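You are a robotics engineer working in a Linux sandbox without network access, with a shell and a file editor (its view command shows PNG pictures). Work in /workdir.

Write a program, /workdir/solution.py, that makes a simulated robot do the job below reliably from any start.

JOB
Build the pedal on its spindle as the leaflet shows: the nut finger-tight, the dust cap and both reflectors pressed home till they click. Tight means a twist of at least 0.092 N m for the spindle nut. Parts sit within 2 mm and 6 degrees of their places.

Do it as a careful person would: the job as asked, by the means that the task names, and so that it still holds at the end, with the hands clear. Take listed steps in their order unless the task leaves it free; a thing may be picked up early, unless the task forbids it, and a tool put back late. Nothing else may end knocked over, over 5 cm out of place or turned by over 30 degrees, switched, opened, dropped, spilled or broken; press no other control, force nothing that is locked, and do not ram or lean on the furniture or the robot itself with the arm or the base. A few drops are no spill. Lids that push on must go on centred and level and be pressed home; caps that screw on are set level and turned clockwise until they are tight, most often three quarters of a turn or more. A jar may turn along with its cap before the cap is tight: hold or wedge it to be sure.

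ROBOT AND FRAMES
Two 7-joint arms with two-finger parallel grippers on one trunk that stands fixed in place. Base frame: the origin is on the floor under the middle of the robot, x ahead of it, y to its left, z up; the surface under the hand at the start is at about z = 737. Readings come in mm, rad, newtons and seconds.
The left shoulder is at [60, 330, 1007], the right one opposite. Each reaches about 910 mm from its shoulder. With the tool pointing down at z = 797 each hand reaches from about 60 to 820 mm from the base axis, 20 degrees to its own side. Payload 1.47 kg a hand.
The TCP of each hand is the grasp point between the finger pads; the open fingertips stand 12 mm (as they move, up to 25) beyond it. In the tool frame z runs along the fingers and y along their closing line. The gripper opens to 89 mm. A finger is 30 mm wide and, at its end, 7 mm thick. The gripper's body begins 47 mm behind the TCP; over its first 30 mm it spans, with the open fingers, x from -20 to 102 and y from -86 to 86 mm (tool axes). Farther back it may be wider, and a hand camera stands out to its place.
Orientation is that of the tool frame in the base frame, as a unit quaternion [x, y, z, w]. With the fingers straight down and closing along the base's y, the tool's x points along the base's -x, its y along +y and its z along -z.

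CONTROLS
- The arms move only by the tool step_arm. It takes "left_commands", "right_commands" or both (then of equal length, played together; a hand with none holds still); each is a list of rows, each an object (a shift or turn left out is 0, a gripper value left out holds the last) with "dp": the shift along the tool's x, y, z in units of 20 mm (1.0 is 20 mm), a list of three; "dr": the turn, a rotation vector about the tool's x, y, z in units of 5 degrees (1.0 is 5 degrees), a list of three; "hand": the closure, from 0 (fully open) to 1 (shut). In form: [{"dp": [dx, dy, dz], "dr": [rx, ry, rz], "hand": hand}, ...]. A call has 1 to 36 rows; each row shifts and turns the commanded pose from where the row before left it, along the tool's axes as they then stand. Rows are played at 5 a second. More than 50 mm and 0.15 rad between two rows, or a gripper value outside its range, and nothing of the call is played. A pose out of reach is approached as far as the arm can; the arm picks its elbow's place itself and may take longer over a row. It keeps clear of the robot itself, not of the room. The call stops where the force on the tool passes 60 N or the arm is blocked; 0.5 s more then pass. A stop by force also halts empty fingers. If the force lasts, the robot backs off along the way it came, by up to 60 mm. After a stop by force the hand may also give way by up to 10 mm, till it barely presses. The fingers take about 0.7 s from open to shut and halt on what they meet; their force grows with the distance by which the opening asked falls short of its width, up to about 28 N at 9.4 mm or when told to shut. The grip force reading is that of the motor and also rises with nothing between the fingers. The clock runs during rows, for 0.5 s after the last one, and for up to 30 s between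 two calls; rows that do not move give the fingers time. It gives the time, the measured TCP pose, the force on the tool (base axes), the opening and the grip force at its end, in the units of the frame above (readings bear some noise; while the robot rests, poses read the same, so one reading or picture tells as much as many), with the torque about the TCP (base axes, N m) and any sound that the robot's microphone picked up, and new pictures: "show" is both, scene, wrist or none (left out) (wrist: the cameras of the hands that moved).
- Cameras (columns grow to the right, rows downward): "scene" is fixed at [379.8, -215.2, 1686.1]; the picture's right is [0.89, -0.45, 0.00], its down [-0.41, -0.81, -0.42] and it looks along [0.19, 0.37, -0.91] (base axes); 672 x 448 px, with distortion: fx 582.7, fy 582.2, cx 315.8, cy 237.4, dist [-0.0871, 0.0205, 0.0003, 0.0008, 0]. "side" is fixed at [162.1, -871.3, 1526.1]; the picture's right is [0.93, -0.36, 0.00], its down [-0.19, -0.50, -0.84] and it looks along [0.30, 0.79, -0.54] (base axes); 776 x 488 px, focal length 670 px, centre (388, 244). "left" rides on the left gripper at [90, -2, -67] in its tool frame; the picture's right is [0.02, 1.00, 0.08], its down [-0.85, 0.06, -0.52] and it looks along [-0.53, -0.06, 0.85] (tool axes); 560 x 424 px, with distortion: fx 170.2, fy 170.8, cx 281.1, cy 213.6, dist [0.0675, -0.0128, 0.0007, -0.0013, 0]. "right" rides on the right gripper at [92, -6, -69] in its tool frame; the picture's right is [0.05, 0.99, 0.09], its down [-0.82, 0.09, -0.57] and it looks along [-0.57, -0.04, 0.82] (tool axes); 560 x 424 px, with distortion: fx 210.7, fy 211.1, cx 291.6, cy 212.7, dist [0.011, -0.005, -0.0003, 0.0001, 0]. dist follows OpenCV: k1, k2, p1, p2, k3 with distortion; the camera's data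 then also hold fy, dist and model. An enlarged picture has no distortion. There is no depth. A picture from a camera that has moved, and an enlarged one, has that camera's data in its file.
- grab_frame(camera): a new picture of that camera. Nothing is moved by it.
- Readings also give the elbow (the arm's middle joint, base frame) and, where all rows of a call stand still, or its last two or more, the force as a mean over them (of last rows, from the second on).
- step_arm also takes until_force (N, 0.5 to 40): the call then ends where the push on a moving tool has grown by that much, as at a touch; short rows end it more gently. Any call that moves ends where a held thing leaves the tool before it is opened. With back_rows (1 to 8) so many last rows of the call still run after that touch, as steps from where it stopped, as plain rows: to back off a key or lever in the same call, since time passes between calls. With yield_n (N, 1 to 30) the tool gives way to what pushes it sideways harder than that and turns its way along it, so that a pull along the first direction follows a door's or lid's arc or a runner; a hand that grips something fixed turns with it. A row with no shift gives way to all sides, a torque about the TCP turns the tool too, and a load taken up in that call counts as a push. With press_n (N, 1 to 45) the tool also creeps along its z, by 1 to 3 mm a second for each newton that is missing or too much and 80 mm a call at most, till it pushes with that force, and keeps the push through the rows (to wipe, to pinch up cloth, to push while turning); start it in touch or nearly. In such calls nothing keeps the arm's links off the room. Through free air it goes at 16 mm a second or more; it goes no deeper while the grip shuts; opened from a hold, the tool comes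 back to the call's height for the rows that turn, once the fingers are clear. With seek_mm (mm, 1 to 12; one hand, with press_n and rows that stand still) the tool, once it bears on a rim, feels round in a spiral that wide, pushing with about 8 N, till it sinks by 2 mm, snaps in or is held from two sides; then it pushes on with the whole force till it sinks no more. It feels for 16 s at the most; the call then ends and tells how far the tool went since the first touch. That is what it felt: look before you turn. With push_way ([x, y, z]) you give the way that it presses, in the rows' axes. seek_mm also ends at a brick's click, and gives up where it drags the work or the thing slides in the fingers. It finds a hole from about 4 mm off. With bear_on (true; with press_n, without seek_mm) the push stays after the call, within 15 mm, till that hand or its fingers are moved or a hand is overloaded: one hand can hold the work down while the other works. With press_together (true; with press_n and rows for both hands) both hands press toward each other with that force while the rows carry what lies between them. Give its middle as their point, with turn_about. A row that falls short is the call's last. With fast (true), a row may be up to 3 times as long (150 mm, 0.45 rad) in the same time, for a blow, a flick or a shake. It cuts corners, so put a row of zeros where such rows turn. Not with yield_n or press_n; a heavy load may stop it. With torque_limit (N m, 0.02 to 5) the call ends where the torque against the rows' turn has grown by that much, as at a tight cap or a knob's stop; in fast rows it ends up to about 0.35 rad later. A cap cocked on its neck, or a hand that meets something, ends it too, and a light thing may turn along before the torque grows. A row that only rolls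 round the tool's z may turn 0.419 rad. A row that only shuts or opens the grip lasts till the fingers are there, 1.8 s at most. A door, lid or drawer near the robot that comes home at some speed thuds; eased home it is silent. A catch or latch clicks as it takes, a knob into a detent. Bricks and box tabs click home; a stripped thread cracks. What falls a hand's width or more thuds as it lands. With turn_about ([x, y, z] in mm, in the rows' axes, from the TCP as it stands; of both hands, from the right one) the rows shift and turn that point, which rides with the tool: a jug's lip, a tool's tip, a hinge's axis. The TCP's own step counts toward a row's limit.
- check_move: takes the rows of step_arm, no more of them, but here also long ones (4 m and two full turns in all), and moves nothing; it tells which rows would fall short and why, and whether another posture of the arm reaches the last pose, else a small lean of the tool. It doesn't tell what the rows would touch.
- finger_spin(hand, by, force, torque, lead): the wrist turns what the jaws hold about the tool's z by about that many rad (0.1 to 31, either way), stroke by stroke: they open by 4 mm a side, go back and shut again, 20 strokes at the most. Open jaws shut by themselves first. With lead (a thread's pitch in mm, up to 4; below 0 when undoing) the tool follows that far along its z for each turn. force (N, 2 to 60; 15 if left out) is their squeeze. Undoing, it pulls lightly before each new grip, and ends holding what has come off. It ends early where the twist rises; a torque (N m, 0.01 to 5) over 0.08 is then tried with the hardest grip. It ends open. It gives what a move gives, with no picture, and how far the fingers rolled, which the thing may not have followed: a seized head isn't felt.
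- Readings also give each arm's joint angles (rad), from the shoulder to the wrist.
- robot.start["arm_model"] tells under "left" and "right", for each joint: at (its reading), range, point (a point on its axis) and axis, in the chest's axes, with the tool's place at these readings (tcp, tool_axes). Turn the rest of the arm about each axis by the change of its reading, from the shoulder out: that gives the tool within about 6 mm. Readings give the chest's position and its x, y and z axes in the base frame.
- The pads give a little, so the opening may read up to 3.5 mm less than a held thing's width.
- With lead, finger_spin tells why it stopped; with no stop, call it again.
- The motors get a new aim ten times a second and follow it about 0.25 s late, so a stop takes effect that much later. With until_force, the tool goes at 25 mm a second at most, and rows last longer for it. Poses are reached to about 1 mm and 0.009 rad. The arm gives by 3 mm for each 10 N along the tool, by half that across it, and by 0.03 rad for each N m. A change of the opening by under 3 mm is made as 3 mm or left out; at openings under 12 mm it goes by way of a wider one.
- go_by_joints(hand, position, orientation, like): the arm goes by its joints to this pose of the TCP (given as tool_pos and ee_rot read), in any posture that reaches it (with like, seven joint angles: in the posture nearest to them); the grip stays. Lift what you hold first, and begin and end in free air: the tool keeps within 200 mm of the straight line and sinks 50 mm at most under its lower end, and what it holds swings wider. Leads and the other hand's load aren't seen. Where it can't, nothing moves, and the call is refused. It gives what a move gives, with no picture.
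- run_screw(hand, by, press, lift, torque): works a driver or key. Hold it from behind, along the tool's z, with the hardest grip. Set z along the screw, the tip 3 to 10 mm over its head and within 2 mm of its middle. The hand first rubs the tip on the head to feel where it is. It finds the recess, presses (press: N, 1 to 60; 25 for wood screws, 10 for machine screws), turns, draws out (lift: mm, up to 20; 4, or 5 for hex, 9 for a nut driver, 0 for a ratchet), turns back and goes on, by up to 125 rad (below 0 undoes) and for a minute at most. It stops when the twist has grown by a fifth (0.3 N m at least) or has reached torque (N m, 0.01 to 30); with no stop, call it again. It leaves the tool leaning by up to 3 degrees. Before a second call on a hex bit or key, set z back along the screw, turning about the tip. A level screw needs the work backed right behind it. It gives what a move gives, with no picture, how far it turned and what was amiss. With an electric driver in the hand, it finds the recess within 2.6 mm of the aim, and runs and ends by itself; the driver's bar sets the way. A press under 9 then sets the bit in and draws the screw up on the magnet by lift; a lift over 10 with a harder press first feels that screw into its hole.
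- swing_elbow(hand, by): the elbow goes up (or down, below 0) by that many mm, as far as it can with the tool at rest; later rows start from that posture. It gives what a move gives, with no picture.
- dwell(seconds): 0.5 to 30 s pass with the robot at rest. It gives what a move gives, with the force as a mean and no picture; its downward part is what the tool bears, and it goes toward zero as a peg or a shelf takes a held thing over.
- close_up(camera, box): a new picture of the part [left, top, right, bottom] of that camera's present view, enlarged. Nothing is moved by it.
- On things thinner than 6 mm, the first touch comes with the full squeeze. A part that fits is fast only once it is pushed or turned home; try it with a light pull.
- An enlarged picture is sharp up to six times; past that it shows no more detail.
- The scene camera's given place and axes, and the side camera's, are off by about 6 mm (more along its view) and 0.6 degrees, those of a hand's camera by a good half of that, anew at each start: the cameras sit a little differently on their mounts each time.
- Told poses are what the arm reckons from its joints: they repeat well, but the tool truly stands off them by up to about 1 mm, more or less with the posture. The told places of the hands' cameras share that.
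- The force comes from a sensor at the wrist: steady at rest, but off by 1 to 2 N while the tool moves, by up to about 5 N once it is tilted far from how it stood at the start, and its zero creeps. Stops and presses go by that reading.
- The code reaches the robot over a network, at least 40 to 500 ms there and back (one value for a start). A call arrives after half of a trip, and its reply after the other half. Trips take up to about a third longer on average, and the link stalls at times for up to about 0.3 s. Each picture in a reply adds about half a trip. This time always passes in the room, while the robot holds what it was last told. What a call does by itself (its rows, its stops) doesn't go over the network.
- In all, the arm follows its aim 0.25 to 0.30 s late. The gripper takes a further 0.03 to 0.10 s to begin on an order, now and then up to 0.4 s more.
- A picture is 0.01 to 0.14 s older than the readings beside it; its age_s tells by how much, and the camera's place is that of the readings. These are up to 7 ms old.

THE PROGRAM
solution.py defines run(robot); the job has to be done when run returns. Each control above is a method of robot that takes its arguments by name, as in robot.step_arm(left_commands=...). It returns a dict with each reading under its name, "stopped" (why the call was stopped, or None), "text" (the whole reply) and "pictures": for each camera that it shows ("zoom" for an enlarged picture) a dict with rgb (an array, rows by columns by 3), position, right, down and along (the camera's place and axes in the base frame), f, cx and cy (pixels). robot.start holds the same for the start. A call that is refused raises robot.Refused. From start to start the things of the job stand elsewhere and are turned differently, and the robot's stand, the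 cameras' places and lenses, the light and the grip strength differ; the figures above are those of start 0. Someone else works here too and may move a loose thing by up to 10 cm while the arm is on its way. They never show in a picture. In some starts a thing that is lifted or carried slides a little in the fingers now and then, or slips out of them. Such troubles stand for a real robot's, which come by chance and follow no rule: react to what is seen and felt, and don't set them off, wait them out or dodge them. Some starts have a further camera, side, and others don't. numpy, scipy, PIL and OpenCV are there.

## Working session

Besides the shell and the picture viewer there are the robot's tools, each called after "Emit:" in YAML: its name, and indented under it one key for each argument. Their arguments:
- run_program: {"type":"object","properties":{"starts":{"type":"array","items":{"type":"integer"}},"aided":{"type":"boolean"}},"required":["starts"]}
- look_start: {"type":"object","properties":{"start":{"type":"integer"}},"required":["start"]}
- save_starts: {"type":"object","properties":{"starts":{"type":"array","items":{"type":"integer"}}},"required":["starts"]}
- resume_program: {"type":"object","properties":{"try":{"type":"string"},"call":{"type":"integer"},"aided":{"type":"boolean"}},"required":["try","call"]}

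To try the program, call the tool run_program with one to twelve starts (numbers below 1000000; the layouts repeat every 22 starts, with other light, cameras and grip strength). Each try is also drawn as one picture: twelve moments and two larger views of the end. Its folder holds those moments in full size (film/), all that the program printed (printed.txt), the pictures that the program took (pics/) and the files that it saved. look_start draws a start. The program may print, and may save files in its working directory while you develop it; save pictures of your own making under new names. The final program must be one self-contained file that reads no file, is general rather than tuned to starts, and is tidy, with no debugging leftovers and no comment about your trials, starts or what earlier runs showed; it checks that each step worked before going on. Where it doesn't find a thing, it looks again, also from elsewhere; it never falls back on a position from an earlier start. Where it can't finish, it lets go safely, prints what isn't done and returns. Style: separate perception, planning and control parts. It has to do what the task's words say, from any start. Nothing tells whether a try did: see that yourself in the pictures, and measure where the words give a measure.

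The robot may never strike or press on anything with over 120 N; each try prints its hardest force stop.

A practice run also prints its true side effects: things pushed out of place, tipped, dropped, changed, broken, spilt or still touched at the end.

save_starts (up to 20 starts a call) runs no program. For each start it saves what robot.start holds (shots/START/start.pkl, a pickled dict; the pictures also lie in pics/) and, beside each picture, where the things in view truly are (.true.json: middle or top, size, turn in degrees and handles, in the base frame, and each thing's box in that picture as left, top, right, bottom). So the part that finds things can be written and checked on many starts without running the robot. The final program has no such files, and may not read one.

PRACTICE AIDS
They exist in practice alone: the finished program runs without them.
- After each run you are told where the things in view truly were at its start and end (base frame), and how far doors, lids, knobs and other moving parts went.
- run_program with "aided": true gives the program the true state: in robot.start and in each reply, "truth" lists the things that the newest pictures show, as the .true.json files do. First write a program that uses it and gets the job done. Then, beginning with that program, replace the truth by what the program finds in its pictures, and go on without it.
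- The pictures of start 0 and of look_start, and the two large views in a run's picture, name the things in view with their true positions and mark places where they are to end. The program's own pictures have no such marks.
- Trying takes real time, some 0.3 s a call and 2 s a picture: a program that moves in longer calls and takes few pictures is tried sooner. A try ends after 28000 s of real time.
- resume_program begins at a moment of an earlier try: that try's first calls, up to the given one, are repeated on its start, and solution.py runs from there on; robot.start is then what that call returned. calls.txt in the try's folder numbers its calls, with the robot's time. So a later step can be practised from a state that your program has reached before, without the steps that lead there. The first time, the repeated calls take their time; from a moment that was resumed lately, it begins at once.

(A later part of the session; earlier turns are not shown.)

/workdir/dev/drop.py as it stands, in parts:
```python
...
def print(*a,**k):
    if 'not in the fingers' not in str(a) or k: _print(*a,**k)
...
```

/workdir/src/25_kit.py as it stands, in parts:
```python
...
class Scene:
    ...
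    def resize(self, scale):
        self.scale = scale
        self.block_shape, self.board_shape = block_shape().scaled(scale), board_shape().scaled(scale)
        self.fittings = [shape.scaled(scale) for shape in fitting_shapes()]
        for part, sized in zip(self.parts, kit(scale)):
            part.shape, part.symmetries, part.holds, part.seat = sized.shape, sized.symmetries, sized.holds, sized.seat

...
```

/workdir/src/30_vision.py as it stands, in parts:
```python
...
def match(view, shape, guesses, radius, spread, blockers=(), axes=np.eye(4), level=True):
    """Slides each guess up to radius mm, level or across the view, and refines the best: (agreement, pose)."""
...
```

Emit:
run_program:
  starts: [258,259,260,261,262,263,264,265,266,267,268,269]

```text
start 258: the program ran to its end; ended at 1452 s after 781 calls; force stops 0; side effects: none; picture: runs/070_start258/film.png
truly, at the start (base frame, mm): pedal seal middle [586.0, -199.0, 763.0], turned -93.0 degrees; red sealed bearing middle [545.0, 82.0, 764.0], turned -103.0 degrees; pedal body middle [559.0, 191.0, 781.0], turned 94.0 degrees; green sealed bearing middle [614.0, 92.0, 764.0], turned 112.0 degrees; spindle nut middle [700.0, -178.0, 757.0], turned -158.0 degrees; dust cap middle [527.0, 12.0, 763.0], turned 105.0 degrees; pedal reflector middle [739.0, -119.0, 778.0], turned 97.0 degrees; pedal reflector middle [756.0, -159.0, 778.0], turned 115.0 degrees; spindle block middle [619.0, -51.0, 818.0], turned -82.0 degrees; pedal board middle [648.0, -46.0, 754.0], turned -82.0 degrees
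truly, at the end (base frame, mm): pedal seal middle [621.0, -49.0, 794.0], turned -85.0 degrees; red sealed bearing middle [622.0, -49.0, 799.0], turned -140.0 degrees; pedal body middle [621.0, -49.0, 833.0], turned 96.0 degrees; green sealed bearing middle [621.0, -49.0, 870.0], turned 140.0 degrees; spindle nut middle [621.0, -49.0, 878.0], turned -78.0 degrees; dust cap middle [621.0, -49.0, 879.0], turned 100.0 degrees; pedal reflector middle [626.0, -90.0, 836.0], turned 94.0 degrees; pedal reflector middle [617.0, -8.0, 836.0], turned 97.0 degrees
seal: fitted
red bearing: fitted
body: fitted
green bearing: fitted
nut: fitted
dust cap: fitted
first reflector: fitted
second reflector: fitted

start 259: the program ran to its end; ended at 1151 s after 838 calls; force stops 0; side effects: none; picture: runs/070_start259/film.png
truly, at the start (base frame, mm): pedal seal middle [646.0, 110.0, 755.0], turned -102.0 degrees; red sealed bearing middle [585.0, -164.0, 756.0], turned -106.0 degrees; pedal body middle [548.0, 107.0, 774.0], turned 100.0 degrees; green sealed bearing middle [711.0, 96.0, 757.0], turned -106.0 degrees; spindle nut middle [778.0, 98.0, 750.0], turned -72.0 degrees; dust cap middle [711.0, -278.0, 744.0], turned 80.0 degrees; pedal reflector middle [731.0, -145.0, 771.0], turned 92.0 degrees; pedal reflector middle [742.0, -222.0, 771.0], turned 92.0 degrees; spindle block middle [667.0, -38.0, 810.0], turned -102.0 degrees; pedal board middle [696.0, -44.0, 747.0], turned -102.0 degrees
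truly, at the end (base frame, mm): pedal seal middle [669.0, -37.0, 786.0], turned -109.0 degrees; red sealed bearing middle [669.0, -37.0, 791.0], turned -145.0 degrees; pedal body middle [669.0, -37.0, 825.0], turned 77.0 degrees; green sealed bearing middle [669.0, -37.0, 861.0], turned -106.0 degrees; spindle nut middle [669.0, -37.0, 869.0], turned -145.0 degrees; dust cap middle [669.0, -37.0, 870.0], turned 86.0 degrees; pedal reflector middle [660.0, -76.0, 828.0], turned 77.0 degrees; pedal reflector middle [679.0, 2.0, 828.0], turned 77.0 degrees
seal: fitted
red bearing: fitted
body: fitted
green bearing: fitted
nut: fitted
dust cap: fitted
first reflector: fitted
second reflector: fitted

start 260: the program ran to its end; ended at 1409 s after 783 calls; force stops 0; side effects: none; picture: runs/070_start260/film.png
truly, at the start (base frame, mm): pedal seal middle [601.0, 231.0, 756.0], turned -94.0 degrees; red sealed bearing middle [565.0, -45.0, 757.0], turned 113.0 degrees; pedal body middle [791.0, 227.0, 785.0], turned -101.0 degrees; green sealed bearing middle [668.0, 222.0, 757.0], turned 83.0 degrees; spindle nut middle [639.0, 184.0, 751.0], turned -137.0 degrees; dust cap middle [576.0, -147.0, 745.0], turned 58.0 degrees; pedal reflector middle [707.0, -46.0, 771.0], turned -107.0 degrees; pedal reflector middle [713.0, -87.0, 771.0], turned 93.0 degrees; spindle block middle [635.0, 87.0, 810.0], turned -98.0 degrees
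truly, at the end (base frame, mm): pedal seal middle [637.0, 85.0, 786.0], turned -107.0 degrees; red sealed bearing middle [637.0, 85.0, 791.0], turned 128.0 degrees; pedal body middle [637.0, 85.0, 825.0], turned -98.0 degrees; green sealed bearing middle [636.0, 85.0, 861.0], turned 94.0 degrees; spindle nut middle [636.0, 85.0, 869.0], turned 88.0 degrees; dust cap middle [637.0, 85.0, 869.0], turned 81.0 degrees; pedal reflector middle [631.0, 46.0, 827.0], turned -98.0 degrees; pedal reflector middle [642.0, 125.0, 828.0], turned 82.0 degrees
seal: fitted
red bearing: fitted
body: fitted
green bearing: fitted
nut: fitted
dust cap: fitted
first reflector: fitted
second reflector: fitted

start 261: the program ran to its end; ended at 1327 s after 784 calls; force stops 0; side effects: none; picture: runs/070_start261/film.png
truly, at the start (base frame, mm): pedal seal middle [575.0, -113.0, 758.0], turned -88.0 degrees; red sealed bearing middle [599.0, 155.0, 759.0], turned 73.0 degrees; pedal body middle [639.0, -127.0, 787.0], turned 160.0 degrees; green sealed bearing middle [665.0, 149.0, 760.0], turned -96.0 degrees; spindle nut middle [571.0, 47.0, 753.0], turned 160.0 degrees; dust cap middle [825.0, -181.0, 748.0], turned -125.0 degrees; pedal reflector middle [715.0, -111.0, 773.0], turned 77.0 degrees; pedal reflector middle [741.0, -114.0, 773.0], turned 93.0 degrees; spindle block middle [638.0, 17.0, 811.0], turned -96.0 degrees; pedal board middle [666.0, 14.0, 750.0], turned -96.0 degrees
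truly, at the end (base frame, mm): pedal seal middle [640.0, 18.0, 788.0], turned -19.0 degrees; red sealed bearing middle [640.0, 18.0, 793.0], turned 87.0 degrees; pedal body middle [640.0, 18.0, 825.0], turned -94.0 degrees; green sealed bearing middle [640.0, 18.0, 860.0], turned -112.0 degrees; spindle nut middle [640.0, 18.0, 868.0], turned 179.0 degrees; dust cap middle [640.0, 18.0, 868.0], turned -103.0 degrees; pedal reflector middle [643.0, 56.0, 828.0], turned 88.0 degrees; pedal reflector middle [638.0, -21.0, 828.0], turned 84.0 degrees
seal: fitted
red bearing: fitted
body: fitted
green bearing: fitted
nut: fitted
dust cap: fitted
first reflector: fitted
second reflector: fitted

start 262: the program ran to its end; ended at 1393 s after 998 calls; force stops 0; side effects: none; picture: runs/070_start262/film.png
truly, at the start (base frame, mm): pedal seal middle [693.0, 99.0, 755.0], turned 98.0 degrees; red sealed bearing middle [622.0, 103.0, 756.0], turned 69.0 degrees; pedal body middle [731.0, 189.0, 774.0], turned -107.0 degrees; green sealed bearing middle [608.0, -177.0, 757.0], turned -99.0 degrees; spindle nut middle [733.0, 76.0, 750.0], turned -92.0 degrees; dust cap middle [655.0, -262.0, 744.0], turned -150.0 degrees; pedal reflector middle [745.0, -144.0, 771.0], turned 94.0 degrees; pedal reflector middle [768.0, -165.0, 771.0], turned 96.0 degrees; spindle block middle [669.0, -40.0, 810.0], turned -93.0 degrees; pedal board middle [698.0, -42.0, 747.0], turned -93.0 degrees
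truly, at the end (base frame, mm): pedal seal middle [672.0, -38.0, 786.0], turned 40.0 degrees; red sealed bearing middle [672.0, -38.0, 791.0], turned 60.0 degrees; pedal body middle [672.0, -38.0, 825.0], turned 86.0 degrees; green sealed bearing middle [672.0, -38.0, 861.0], turned 165.0 degrees; spindle nut middle [672.0, -38.0, 869.0], turned 40.0 degrees; dust cap middle [672.0, -38.0, 870.0], turned -120.0 degrees; pedal reflector middle [674.0, 3.0, 828.0], turned 86.0 degrees; pedal reflector middle [669.0, -78.0, 828.0], turned 86.0 degrees
seal: fitted
red bearing: fitted
body: fitted
green bearing: it has turned in the fingers
green bearing: fitted
nut: fitted
dust cap: fitted
first reflector: fitted
second reflector: fitted

start 263: the program ran to its end; ended at 1443 s after 969 calls; force stops 0; side effects: none; picture: runs/070_start263/film.png
truly, at the start (base frame, mm): pedal seal middle [552.0, -49.0, 765.0], turned 78.0 degrees; red sealed bearing middle [530.0, 230.0, 766.0], turned -69.0 degrees; pedal body middle [728.0, 193.0, 795.0], turned -105.0 degrees; green sealed bearing middle [598.0, 236.0, 766.0], turned 101.0 degrees; spindle nut middle [502.0, 168.0, 759.0], turned -176.0 degrees; dust cap middle [675.0, 331.0, 753.0], turned -174.0 degrees; pedal reflector middle [708.0, 4.0, 780.0], turned 93.0 degrees; pedal reflector middle [717.0, -24.0, 780.0], turned 86.0 degrees; spindle block middle [594.0, 94.0, 819.0], turned -86.0 degrees; pedal board middle [623.0, 97.0, 756.0], turned -86.0 degrees
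truly, at the end (base frame, mm): pedal seal middle [595.0, 94.0, 796.0], turned 94.0 degrees; red sealed bearing middle [595.0, 94.0, 800.0], turned -80.0 degrees; pedal body middle [595.0, 94.0, 834.0], turned 95.0 degrees; green sealed bearing middle [595.0, 94.0, 871.0], turned 82.0 degrees; spindle nut middle [595.0, 94.0, 879.0], turned -104.0 degrees; dust cap middle [595.0, 94.0, 879.0], turned 165.0 degrees; pedal reflector middle [592.0, 134.0, 837.0], turned 95.0 degrees; pedal reflector middle [599.0, 53.0, 837.0], turned 96.0 degrees
seal: fitted
red bearing: fitted
body: fitted
green bearing: fitted
nut: fitted
dust cap: fitted
first reflector: fitted
second reflector: it could not be taken from where it was last seen
second reflector: fitted

start 264: the program ran to its end; ended at 1304 s after 893 calls; force stops 0; side effects: none; picture: runs/070_start264/film.png
truly, at the start (base frame, mm): pedal seal middle [530.0, 157.0, 759.0], turned 93.0 degrees; red sealed bearing middle [603.0, 165.0, 760.0], turned 95.0 degrees; pedal body middle [422.0, -1.0, 753.0], turned -81.0 degrees; green sealed bearing middle [560.0, -131.0, 761.0], turned 94.0 degrees; spindle nut middle [530.0, -115.0, 754.0], turned -59.0 degrees; dust cap middle [640.0, 265.0, 748.0], turned -144.0 degrees; pedal reflector middle [696.0, -73.0, 775.0], turned 80.0 degrees; pedal reflector middle [741.0, -105.0, 775.0], turned -92.0 degrees; spindle block middle [600.0, 19.0, 815.0], turned -84.0 degrees; pedal board middle [630.0, 22.0, 750.0], turned -84.0 degrees
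truly, at the end (base frame, mm): pedal seal middle [598.0, 18.0, 791.0], turned 76.0 degrees; red sealed bearing middle [598.0, 18.0, 796.0], turned 106.0 degrees; pedal body middle [598.0, 18.0, 831.0], turned 97.0 degrees; green sealed bearing middle [598.0, 18.0, 868.0], turned 159.0 degrees; spindle nut middle [598.0, 18.0, 877.0], turned -24.0 degrees; dust cap middle [598.0, 18.0, 877.0], turned -162.0 degrees; pedal reflector middle [593.0, 59.0, 834.0], turned 98.0 degrees; pedal reflector middle [604.0, -24.0, 834.0], turned -84.0 degrees
seal: fitted
red bearing: fitted
body: fitted
green bearing: fitted
nut: fitted
dust cap: fitted
first reflector: fitted
second reflector: fitted

start 265: the program ran to its end; ended at 1713 s after 1016 calls; force stops 0; side effects: none; picture: runs/070_start265/film.png
truly, at the start (base frame, mm): pedal seal middle [574.0, -111.0, 765.0], turned 91.0 degrees; red sealed bearing middle [620.0, 176.0, 766.0], turned 74.0 degrees; pedal body middle [524.0, 180.0, 784.0], turned 14.0 degrees; green sealed bearing middle [689.0, 165.0, 767.0], turned -83.0 degrees; spindle nut middle [784.0, -33.0, 760.0], turned -89.0 degrees; dust cap middle [508.0, -80.0, 754.0], turned -70.0 degrees; pedal reflector middle [736.0, -107.0, 781.0], turned 90.0 degrees; pedal reflector middle [741.0, -152.0, 781.0], turned 83.0 degrees; spindle block middle [651.0, 25.0, 822.0], turned -99.0 degrees; pedal board middle [681.0, 20.0, 756.0], turned -99.0 degrees
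truly, at the end (base frame, mm): pedal seal middle [655.0, 24.0, 797.0], turned 108.0 degrees; red sealed bearing middle [655.0, 24.0, 802.0], turned 64.0 degrees; pedal body middle [655.0, 24.0, 837.0], turned 82.0 degrees; green sealed bearing middle [655.0, 24.0, 875.0], turned -169.0 degrees; spindle nut middle [655.0, 24.0, 883.0], turned -166.0 degrees; dust cap middle [654.0, 24.0, 884.0], turned -42.0 degrees; pedal reflector middle [660.0, 66.0, 841.0], turned 82.0 degrees; pedal reflector middle [649.0, -17.0, 840.0], turned 81.0 degrees
seal: fitted
red bearing: fitted
body: fitted
green bearing: fitted
nut: fitted
dust cap: fitted
first reflector: fitted
second reflector: fitted

start 266: the program ran to its end; ended at 1859 s after 1295 calls; force stops 0; side effects: none; picture: runs/070_start266/film.png
truly, at the start (base frame, mm): pedal seal middle [673.0, 143.0, 758.0], turned 71.0 degrees; red sealed bearing middle [606.0, 143.0, 759.0], turned -91.0 degrees; pedal body middle [616.0, 237.0, 777.0], turned -144.0 degrees; green sealed bearing middle [603.0, -141.0, 760.0], turned 87.0 degrees; spindle nut middle [518.0, 87.0, 741.0], turned 93.0 degrees; dust cap middle [516.0, 159.0, 747.0], turned 60.0 degrees; pedal reflector middle [754.0, -125.0, 774.0], turned 80.0 degrees; pedal reflector middle [759.0, -168.0, 774.0], turned 72.0 degrees; spindle block middle [659.0, 1.0, 814.0], turned -91.0 degrees
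truly, at the end (base frame, mm): pedal seal middle [660.0, 3.0, 790.0], turned 53.0 degrees; red sealed bearing middle [660.0, 3.0, 795.0], turned -124.0 degrees; pedal body middle [660.0, 3.0, 829.0], turned 89.0 degrees; green sealed bearing middle [660.0, 3.0, 866.0], turned 100.0 degrees; spindle nut middle [660.0, 3.0, 874.0], turned 111.0 degrees; dust cap middle [660.0, 3.0, 875.0], turned 38.0 degrees; pedal reflector middle [661.0, 44.0, 832.0], turned -91.0 degrees; pedal reflector middle [660.0, -38.0, 832.0], turned 88.0 degrees
seal: fitted
red bearing: fitted
body: fitted
green bearing: the green bearing is not in the fingers
green bearing: it has turned in the fingers
green bearing: fitted
nut: fitted
dust cap: fitted
first reflector: it could not be taken from where it was last seen
first reflector: it could not be taken from where it was last seen
first reflector: fitted
second reflector: it could not be taken from where it was last seen
second reflector: the second reflector is not in the fingers
second reflector: fitted

start 267: the program ran to its end; ended at 1208 s after 819 calls; force stops 0; side effects: none; picture: runs/070_start267/film.png
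truly, at the start (base frame, mm): pedal seal middle [550.0, 58.0, 757.0], turned 87.0 degrees; red sealed bearing middle [616.0, 65.0, 758.0], turned -98.0 degrees; pedal body middle [475.0, 119.0, 774.0], turned 156.0 degrees; green sealed bearing middle [586.0, -210.0, 758.0], turned -65.0 degrees; spindle nut middle [674.0, 19.0, 752.0], turned -121.0 degrees; dust cap middle [721.0, -54.0, 757.0], turned -51.0 degrees; pedal reflector middle [723.0, -135.0, 772.0], turned 88.0 degrees; pedal reflector middle [750.0, -214.0, 772.0], turned 86.0 degrees; spindle block middle [619.0, -69.0, 809.0], turned -82.0 degrees; pedal board middle [647.0, -66.0, 748.0], turned -82.0 degrees
truly, at the end (base frame, mm): pedal seal middle [624.0, -63.0, 787.0], turned 72.0 degrees; red sealed bearing middle [624.0, -63.0, 791.0], turned -75.0 degrees; pedal body middle [624.0, -63.0, 824.0], turned -84.0 degrees; green sealed bearing middle [624.0, -63.0, 859.0], turned -55.0 degrees; spindle nut middle [624.0, -64.0, 867.0], turned 94.0 degrees; dust cap middle [624.0, -63.0, 867.0], turned -26.0 degrees; pedal reflector middle [621.0, -25.0, 827.0], turned 97.0 degrees; pedal reflector middle [628.0, -102.0, 827.0], turned 93.0 degrees
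seal: fitted
red bearing: fitted
body: fitted
green bearing: fitted
nut: fitted
dust cap: fitted
first reflector: fitted
second reflector: fitted

start 268: the program ran to its end; ended at 1799 s after 1229 calls; force stops 0; side effects: none; picture: runs/070_start268/film.png
truly, at the start (base frame, mm): pedal seal middle [573.0, 102.0, 755.0], turned 98.0 degrees; red sealed bearing middle [642.0, 99.0, 756.0], turned 65.0 degrees; pedal body middle [800.0, 175.0, 774.0], turned -92.0 degrees; green sealed bearing middle [559.0, -178.0, 757.0], turned 89.0 degrees; spindle nut middle [648.0, -135.0, 750.0], turned -100.0 degrees; dust cap middle [644.0, 140.0, 756.0], turned 137.0 degrees; pedal reflector middle [730.0, -159.0, 771.0], turned 82.0 degrees; pedal reflector middle [716.0, -207.0, 771.0], turned 113.0 degrees; spindle block middle [619.0, -41.0, 810.0], turned -93.0 degrees; pedal board middle [647.0, -42.0, 747.0], turned -93.0 degrees
truly, at the end (base frame, mm): pedal seal middle [617.0, -38.0, 786.0], turned 29.0 degrees; red sealed bearing middle [617.0, -38.0, 791.0], turned 35.0 degrees; pedal body middle [617.0, -38.0, 825.0], turned -96.0 degrees; green sealed bearing middle [616.0, -38.0, 861.0], turned 94.0 degrees; spindle nut middle [617.0, -38.0, 869.0], turned 50.0 degrees; dust cap middle [617.0, -38.0, 869.0], turned 5.0 degrees; pedal reflector middle [621.0, 2.0, 828.0], turned 87.0 degrees; pedal reflector middle [613.0, -78.0, 828.0], turned -97.0 degrees
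seal: fitted
red bearing: fitted
body: fitted
green bearing: the green bearing is not in the fingers
green bearing: fitted
nut: it could not be taken from where it was last seen
nut: fitted
dust cap: it could not be taken from where it was last seen
dust cap: the dust cap is not in the fingers
dust cap: fitted
first reflector: it could not be taken from where it was last seen
first reflector: fitted
second reflector: it could not be taken from where it was last seen
second reflector: fitted

start 269: the program ran to its end; ended at 1657 s after 1116 calls; force stops 0; side effects: none; picture: runs/070_start269/film.png
truly, at the start (base frame, mm): pedal seal middle [571.0, -69.0, 769.0], turned 76.0 degrees; red sealed bearing middle [566.0, 199.0, 770.0], turned 70.0 degrees; pedal body middle [738.0, -156.0, 787.0], turned -108.0 degrees; green sealed bearing middle [630.0, 201.0, 770.0], turned 90.0 degrees; spindle nut middle [614.0, 226.0, 764.0], turned -61.0 degrees; dust cap middle [632.0, -151.0, 758.0], turned 67.0 degrees; pedal reflector middle [718.0, -38.0, 784.0], turned 97.0 degrees; pedal reflector middle [724.0, -69.0, 784.0], turned 91.0 degrees; spindle block middle [619.0, 66.0, 821.0], turned -89.0 degrees; pedal board middle [647.0, 67.0, 761.0], turned -89.0 degrees
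truly, at the end (base frame, mm): pedal seal middle [622.0, 67.0, 799.0], turned 71.0 degrees; red sealed bearing middle [622.0, 67.0, 803.0], turned 82.0 degrees; pedal body middle [622.0, 67.0, 836.0], turned -89.0 degrees; green sealed bearing middle [622.0, 67.0, 871.0], turned 100.0 degrees; spindle nut middle [622.0, 67.0, 878.0], turned -140.0 degrees; dust cap middle [622.0, 67.0, 879.0], turned 75.0 degrees; pedal reflector middle [621.0, 106.0, 839.0], turned 91.0 degrees; pedal reflector middle [623.0, 28.0, 839.0], turned 91.0 degrees
seal: fitted
red bearing: fitted
body: fitted
green bearing: fitted
nut: fitted
dust cap: fitted
first reflector: fitted
second reflector: fitted
```

```bash
cd /workdir && cp solution.py solution_070.bak && ls runs/070_start268/film runs/070_start268/pics | head -30; ls runs/070_start268/pics | wc -l; grep -c . runs/070_start268/calls.txt; grep -i -n "thud\|heard" runs/070_start26[68]/calls.txt | head
```

```text
runs/070_start268/film:
00_0s.png
01_47s.png
02_95s.png
03_170s.png
04_260s.png
05_400s.png
06_587s.png
07_725s.png
08_898s.png
09_1203s.png
10_1484s.png
11_1799s.png

runs/070_start268/pics:
000_left.json
000_left.png
000_right.json
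000_right.png
000_scene.json
000_scene.png
000_side.json
000_side.png
001_left.json
001_left.png
002_right.json
002_right.png
017_zoom.json
017_zoom.png
020_zoom.json
406
1229
```

View /workdir/runs/070_start268/film.png

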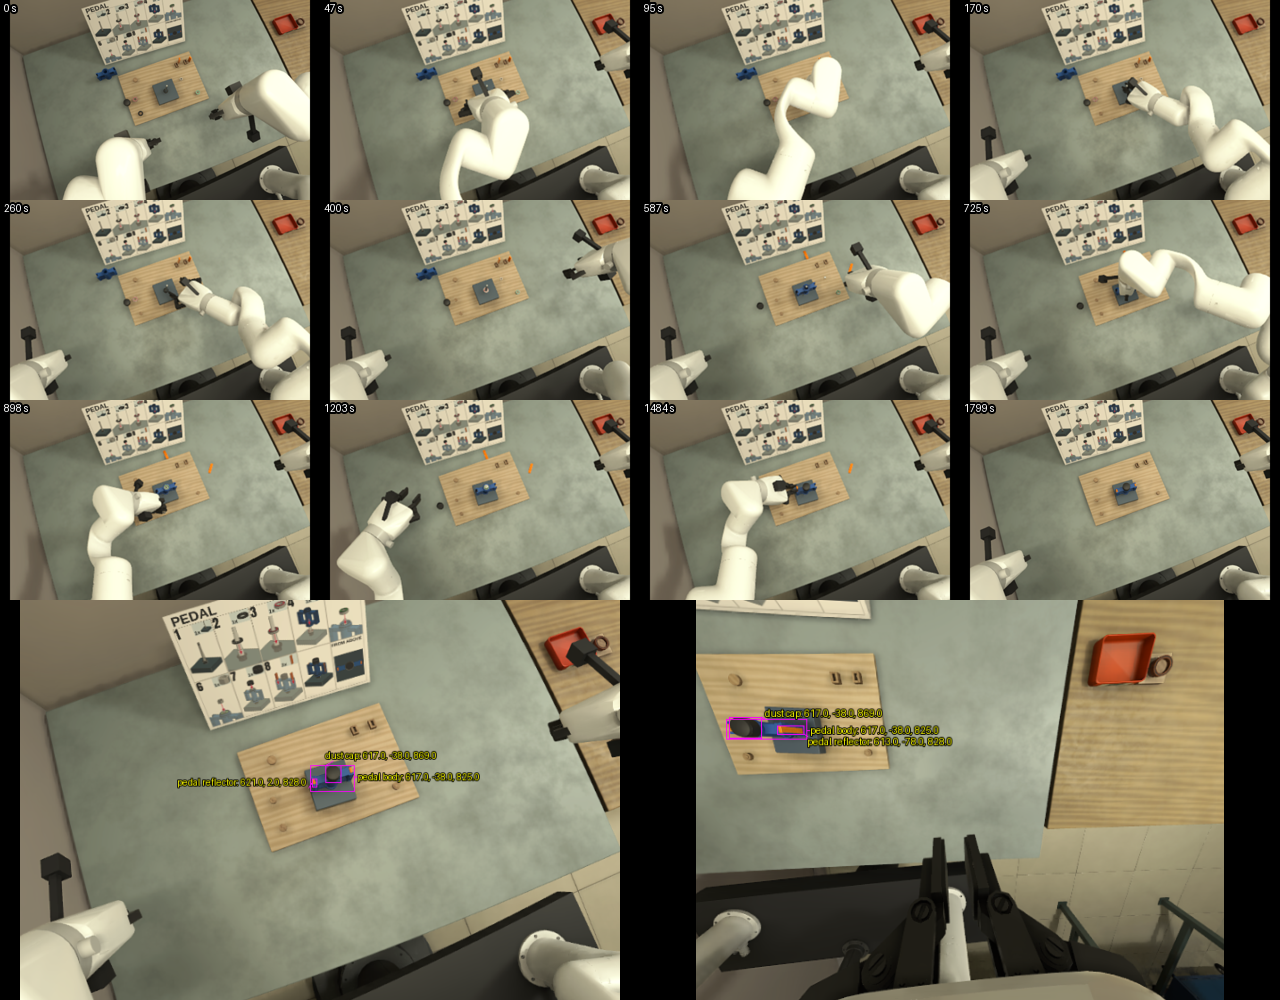

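```bash
cd /workdir && head -3 runs/070_start268/calls.txt | cut -c1-200; python3 - <<'EOF'
import re
for l in open('/workdir/runs/070_start268/calls.txt'):
    if 'close_up' in l or 'go_by' in l or 'swing' in l:
        n=int(re.match(r'\s*(\d+)',l)[1])
        if 270<n<460: print(l.strip()[:110])
EOF
```

```text
1 0.1 s grab_frame
2 0.4 s grab_frame
3 2.9 s step_arm
305 388.0 s close_up
307 390.2 s close_up
310 401.5 s swing_elbow
319 415.0 s close_up
321 417.2 s close_up
334 441.1 s close_up
336 443.3 s close_up
337 444.2 s close_up
339 446.8 s close_up
374 481.8 s close_up
376 484.0 s close_up
380 495.6 s close_up
382 497.8 s close_up
391 516.3 s swing_elbow
393 518.4 s close_up
395 520.6 s close_up
407 545.1 s close_up
409 547.3 s close_up
410 549.6 s swing_elbow
412 552.2 s swing_elbow
439 589.0 s close_up
440 589.7 s close_up
441 590.0 s close_up
442 590.2 s close_up
443 590.5 s close_up
444 591.1 s close_up
450 599.5 s close_up
452 601.6 s close_up
```

```bash
cd /workdir && python3 - <<'EOF'
import cv2,numpy as np,glob
ims=[]
for n in (307,334,336,339,374,376,380,382,393,395,407,439):
    im=cv2.imread(f'runs/070_start268/pics/{n:03d}_zoom.png'); im=cv2.resize(im,(400,300),interpolation=cv2.INTER_AREA)
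    cv2.putText(im,str(n),(4,18),0,.6,(0,255,255),2); ims.append(im)
cv2.imwrite('/tmp/a.png',np.vstack([np.hstack(ims[i:i+4]) for i in (0,4,8)]))
EOF
sed -n 339,380p runs/070_start268/calls.txt | awk '{printf "%s:%s ",$1,$2}'
```

```text
339:446.8 340:447.9 341:448.8 342:449.7 343:450.6 344:451.6 345:452.5 346:453.4 347:454.5 348:455.5 349:456.4 350:457.3 351:458.2 352:459.1 353:460.1 354:461.0 355:461.9 356:462.9 357:463.8 358:464.7 359:465.6 360:466.6 361:467.6 362:468.6 363:469.5 364:470.4 365:471.3 366:472.3 367:473.2 368:474.1 369:475.1 370:476.6 371:478.1 372:479.8 373:481.6 374:481.8 375:483.8 376:484.0 377:491.1 378:493.3 379:495.4 380:495.6 [ WARN:0@0.007] global loadsave.cpp:275 findDecoder imread_('runs/070_start268/pics/307_zoom.png'): can't open/read file: check file path/integrity
Traceback (most recent call last):
  File "<stdin>", line 4, in <module>
cv2.error: OpenCV(4.12.0) /io/opencv/modules/imgproc/src/resize.cpp:4208: error: (-215:Assertion failed) !ssize.empty() in function 'resize'
```

View /tmp/a.png

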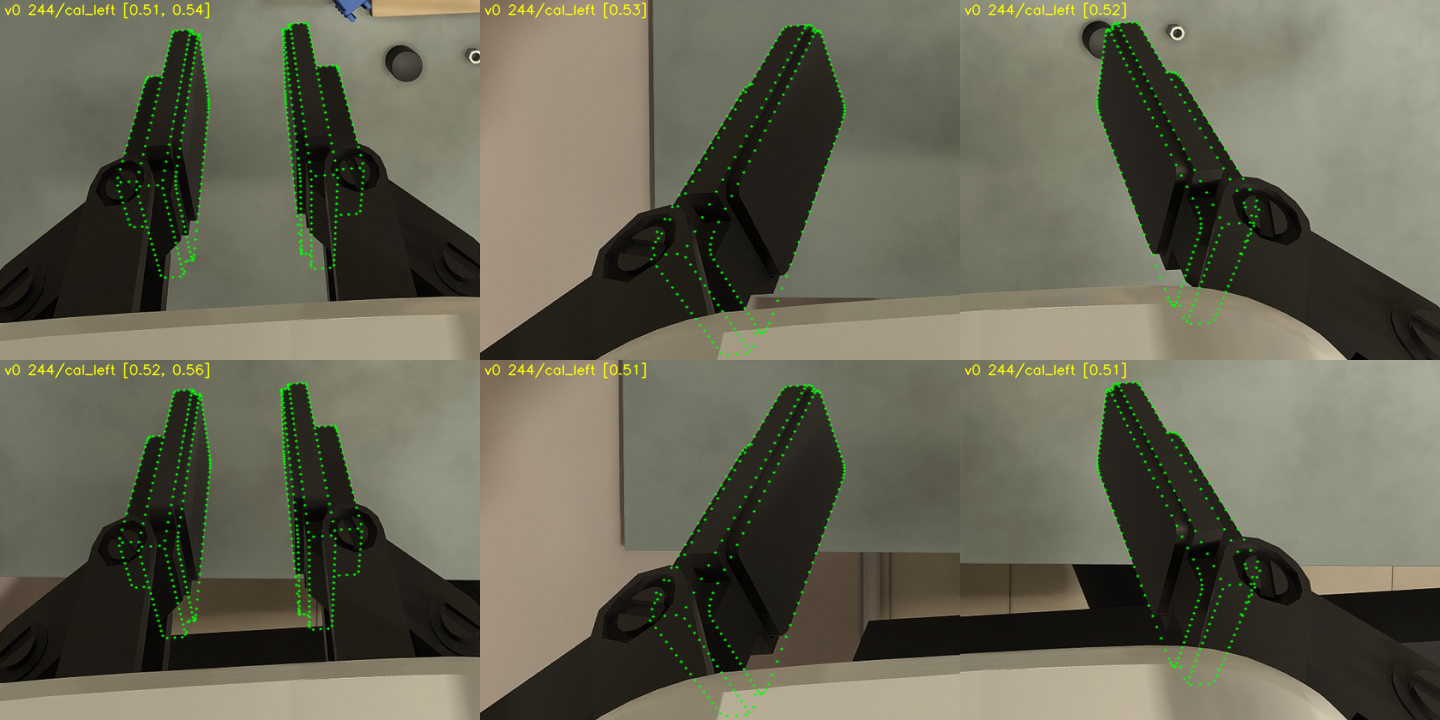

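```bash
cd /workdir && cat > tools/zooms.py <<'EOF'
import cv2,numpy as np,glob,sys,re
d=glob.glob(f'/workdir/runs/{int(sys.argv[1]):03d}_start{sys.argv[2]}')[0]
calls=[l.split() for l in open(d+'/calls.txt') if 'close_up' in l]
pics=sorted(glob.glob(d+'/pics/*_zoom.png'),key=lambda f:int(f.split('/')[-1].split('_')[0])); print(len(calls),len(pics))
by={int(c[0]):(c[1],p) for c,p in zip(calls,pics)}; ims=[]
for n in map(int,sys.argv[3].split(',')):
    im=cv2.resize(cv2.imread(by[n][1]),(400,300),interpolation=cv2.INTER_AREA)
    cv2.putText(im,f'{n} {by[n][0]}s',(4,18),0,.6,(0,255,255),2); ims.append(im)
while len(ims)%4: ims.append(ims[0]*0)
cv2.imwrite('/tmp/b.png',np.vstack([np.hstack(ims[i:i+4]) for i in range(0,len(ims),4)]))
EOF
python3 tools/zooms.py 70 268 307,334,336,339,374,376,380,382,393,395,407,439
```

```text
197 197
```

View /tmp/b.png

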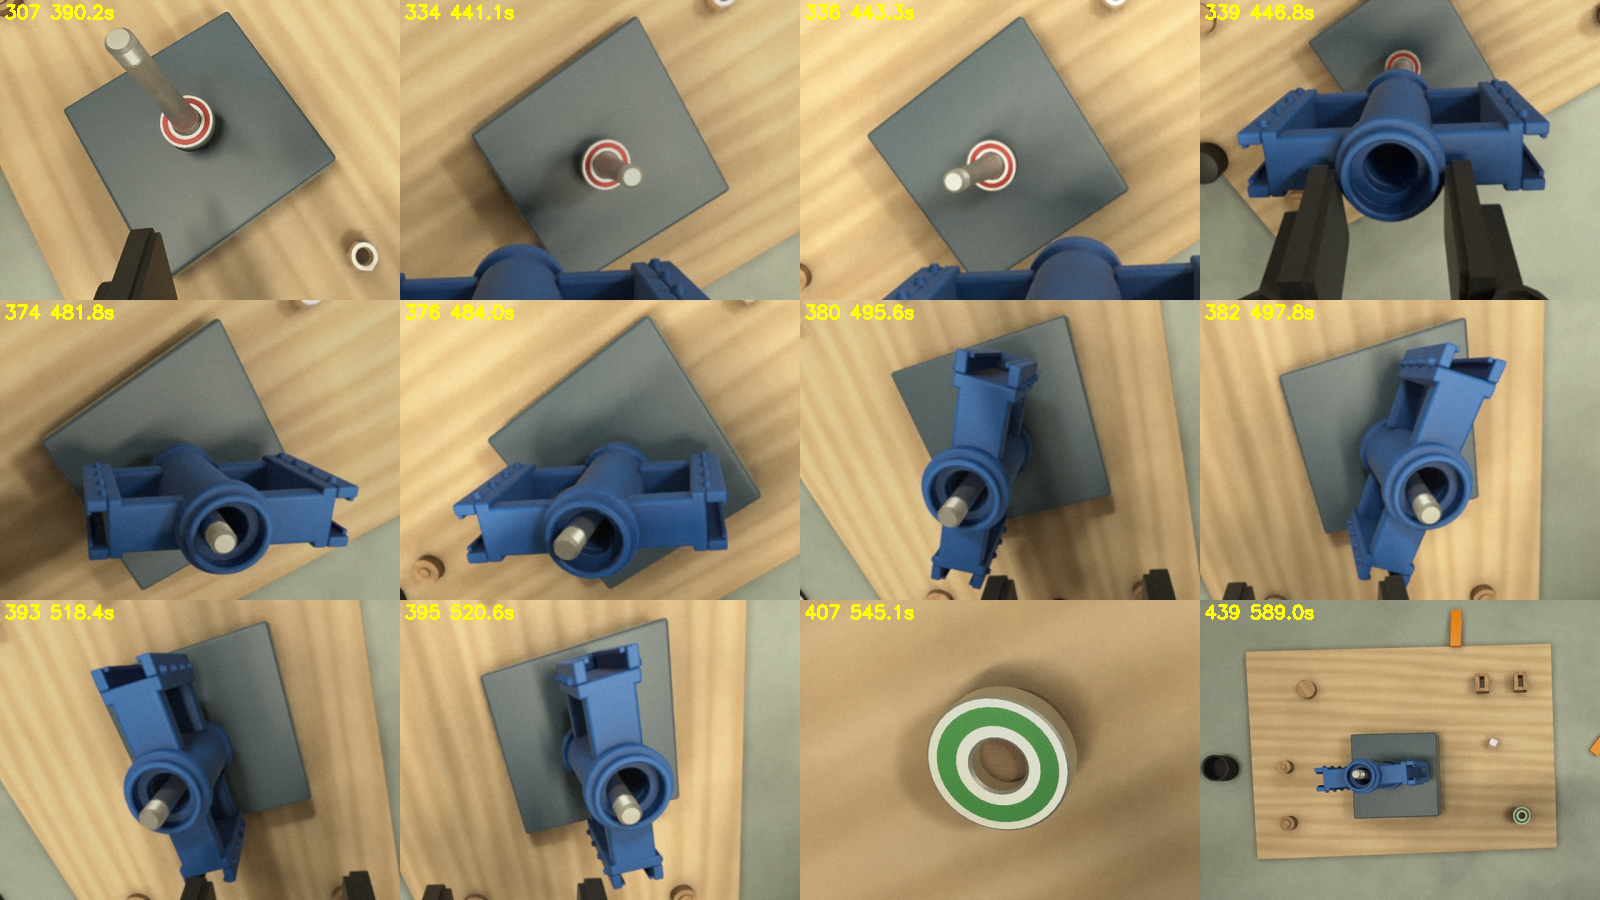

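```bash
cd /workdir && sed -n 409,440p runs/070_start268/calls.txt | awk '{printf "%s:%s ",$1,$2}'; echo; grep close_up runs/070_start266/calls.txt | awk '{printf "%s:%s ",$1,$2}' | cut -c300-1400
cat > solution.py <<'EOF'
def run(robot):
    print(robot.start["text"][:900])
    for c in ("scene","side","right"):
        try: robot.grab_frame(camera=c)
        except robot.Refused: pass
EOF
```

```text
409:547.3 410:549.6 411:550.9 412:552.2 413:555.1 414:557.0 415:558.6 416:560.9 417:562.4 418:563.4 419:564.3 420:565.2 421:566.3 422:567.7 423:569.0 424:570.2 425:571.1 426:572.1 427:573.2 428:574.1 429:575.0 430:576.1 431:577.2 432:578.5 433:579.8 434:581.0 435:582.7 436:584.8 437:586.8 438:588.9 439:589.0 440:589.7 
276.8 223:278.9 224:279.7 226:282.1 260:316.1 262:318.2 333:396.8 335:398.9 345:420.7 347:422.8 358:450.4 360:452.6 361:453.4 363:455.8 398:488.5 400:490.6 438:540.2 440:542.3 443:551.6 445:553.7 457:578.6 459:580.7 471:605.9 473:608.0 497:637.2 498:638.0 499:638.4 500:638.6 501:638.8 502:639.5 507:646.4 509:648.4 522:668.1 524:670.2 525:673.1 529:679.2 531:681.4 532:684.1 534:686.5 558:710.9 560:713.0 608:766.9 610:769.0 615:779.3 617:781.5 628:797.5 630:799.6 631:802.2 633:804.6 648:821.3 650:823.4 663:971.8 665:973.9 688:1031.5 690:1033.6 696:1045.5 699:1049.9 709:1066.2 711:1068.3 712:1070.5 714:1072.8 731:1090.0 733:1092.1 752:1115.3 754:1117.4 759:1126.6 761:1128.7 769:1142.5 770:1143.1 771:1143.4 772:1143.6 773:1143.8 774:1144.7 783:1161.6 785:1163.7 801:1190.9 803:1193.0 808:1200.2 810:1202.3 815:1211.7 818:1215.2 823:1222.2 825:1224.3 841:1249.4 844:1252.2 861:1272.4 865:1275.8 882:1304.3 884:1306.5 903:1334.2 906:1336.8 914:1352.2 915:1352.8 916:1353.0 917:1353.2 918:1353.5 919:1354.3 925:1364.2 927:1366.2 932:1374.9 934:1377.0 948:1398.7 950:1400.8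 964:1424.0 986:1449.0 989
```

Emit:
resume_program:
  try: "070_start268"
  call: 435

```text
start 268: the program ran to its end; ended at 584 s after 3 calls; force stops 0; side effects: none; picture: runs/071_start268/film.png
truly, at the start (base frame, mm): pedal seal middle [573.0, 102.0, 755.0], turned 98.0 degrees; red sealed bearing middle [642.0, 99.0, 756.0], turned 65.0 degrees; pedal body middle [800.0, 175.0, 774.0], turned -92.0 degrees; green sealed bearing middle [559.0, -178.0, 757.0], turned 89.0 degrees; spindle nut middle [648.0, -135.0, 750.0], turned -100.0 degrees; dust cap middle [644.0, 140.0, 756.0], turned 137.0 degrees; pedal reflector middle [730.0, -159.0, 771.0], turned 82.0 degrees; pedal reflector middle [716.0, -207.0, 771.0], turned 113.0 degrees; spindle block middle [619.0, -41.0, 810.0], turned -93.0 degrees; pedal board middle [647.0, -42.0, 747.0], turned -93.0 degrees
truly, at the end (base frame, mm): pedal seal middle [617.0, -38.0, 786.0], turned 32.0 degrees; red sealed bearing middle [617.0, -39.0, 791.0], turned 39.0 degrees; pedal body middle [616.0, -38.0, 825.0], turned -90.0 degrees; green sealed bearing middle [558.0, -180.0, 757.0], turned 90.0 degrees; spindle nut middle [647.0, -153.0, 752.0], turned 152.0 degrees; dust cap middle [643.0, 175.0, 744.0], turned -141.0 degrees; pedal reflector middle [789.0, -119.0, 743.0], turned -3.0 degrees; pedal reflector middle [645.0, -293.0, 737.0], turned 142.0 degrees; spindle block middle [617.0, -39.0, 810.0], turned -93.0 degrees; pedal board middle [646.0, -44.0, 747.0], turned -93.0 degrees; pedal leaflet middle [934.0, -43.0, 864.0], turned -95.0 degrees
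time_s: 582.7
left_tool_pos: [489.8, 364.6, 1116.5]
left_ee_rot: [0.996, -0.001, 0.086, -0.002]
left_wrist_force: [0.7, 0.1, -0.2]
left_torque: [-0.03, 0.1, 0.0]
left_gripper_width: 12.9
left_grasp_force: 0.1
left_joint angles: [-0.148, -0.295, 0.052, 1.962, 0.03, 1.3, -0.105]
left_elbow: [25.9, 321.9, 1302.9]
right_tool_pos: [556.3, -175.3, 894.7]
right_ee_rot: [0.925, -0.378, -0.039, -0.017]
right_wrist_force: [0.2, -0.7, -0.3]
right_torque: [0.1, 0.05, -0.02]
right_gripper_width: 0.0
right_grasp_force: 21.3
right_joint angles: [-0.012, 0.281, 0.311, 1.909, -0.01, 1.005, 1.072]
right_elbow: [189.0, -314.9, 1274.9]
right joints allow a turn about the tool's z of: [2.094, -4.712]
chest position: [-0.1, -0.0, 1007.1]
chest axes: [[1.0, 0.0, 0.0], [0.0, 1.0, 0.0], [0.0, 0.0, 1.0]]
stopped in row 4 (right hand): the held thing left the tool; the commanded pose is now the measured one
```

```bash
cd /workdir && cp solution.py dev/peek.py && cp solution_070.bak solution.py && ls -d runs/07*
```

```text
runs/070_start258
runs/070_start259
runs/070_start260
runs/070_start261
runs/070_start262
runs/070_start263
runs/070_start264
runs/070_start265
runs/070_start266
runs/070_start267
runs/070_start268
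runs/070_start269
runs/071_start268
```

```bash
cd /workdir && cat > solution.py <<'EOF'
def run(robot):
    r=robot.start
    def say(r): print([r["right_"+k] for k in ("tool_pos","wrist_force","torque","gripper_width","grasp_force")], r.get("stopped"))
    say(r)
    for c in ("side","right"): robot.grab_frame(camera=c)
    for i in range(2):
        say(robot.step_arm(right_commands=[{"dp":[0,0,-.25]},{},{}]))
    robot.grab_frame(camera="side")
EOF
```

```text
(no output)
```

Emit:
resume_program:
  try: "070_start268"
  call: 434

```text
start 268: the program ran to its end; ended at 585 s after 5 calls; force stops 0; side effects: outer bearing is still touched; picture: runs/072_start268/film.png
truly, at the start (base frame, mm): pedal seal middle [573.0, 102.0, 755.0], turned 98.0 degrees; red sealed bearing middle [642.0, 99.0, 756.0], turned 65.0 degrees; pedal body middle [800.0, 175.0, 774.0], turned -92.0 degrees; green sealed bearing middle [559.0, -178.0, 757.0], turned 89.0 degrees; spindle nut middle [648.0, -135.0, 750.0], turned -100.0 degrees; dust cap middle [644.0, 140.0, 756.0], turned 137.0 degrees; pedal reflector middle [730.0, -159.0, 771.0], turned 82.0 degrees; pedal reflector middle [716.0, -207.0, 771.0], turned 113.0 degrees; spindle block middle [619.0, -41.0, 810.0], turned -93.0 degrees; pedal board middle [647.0, -42.0, 747.0], turned -93.0 degrees
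truly, at the end (base frame, mm): pedal seal middle [619.0, -41.0, 786.0], turned 32.0 degrees; red sealed bearing middle [618.0, -41.0, 792.0], turned 40.0 degrees; pedal body middle [617.0, -43.0, 825.0], turned -93.0 degrees; green sealed bearing middle [559.0, -178.0, 767.0], turned 90.0 degrees; spindle nut middle [648.0, -135.0, 750.0], turned -100.0 degrees; dust cap middle [645.0, 140.0, 756.0], turned 136.0 degrees; pedal reflector middle [729.0, -159.0, 771.0], turned 81.0 degrees; pedal reflector middle [692.0, -244.0, 737.0], turned -92.0 degrees; spindle block middle [618.0, -41.0, 810.0], turned -93.0 degrees; pedal board middle [647.0, -42.0, 747.0], turned -93.0 degrees; pedal leaflet middle [934.0, -43.0, 864.0], turned -95.0 degrees
[[557.1, -175.5, 783.3], [2.6, -1.1, -3.9], [0.06, 0.03, -0.02], 20.7, 27.3] None
[[555.4, -175.7, 783.7], [0.0, 0.2, -15.0], [0.13, 0.13, 0.02], 20.7, 27.7] None
[[556.7, -176.8, 793.1], [0.3, -0.6, -0.3], [0.08, 0.06, -0.01], 20.7, 28.3] None
```

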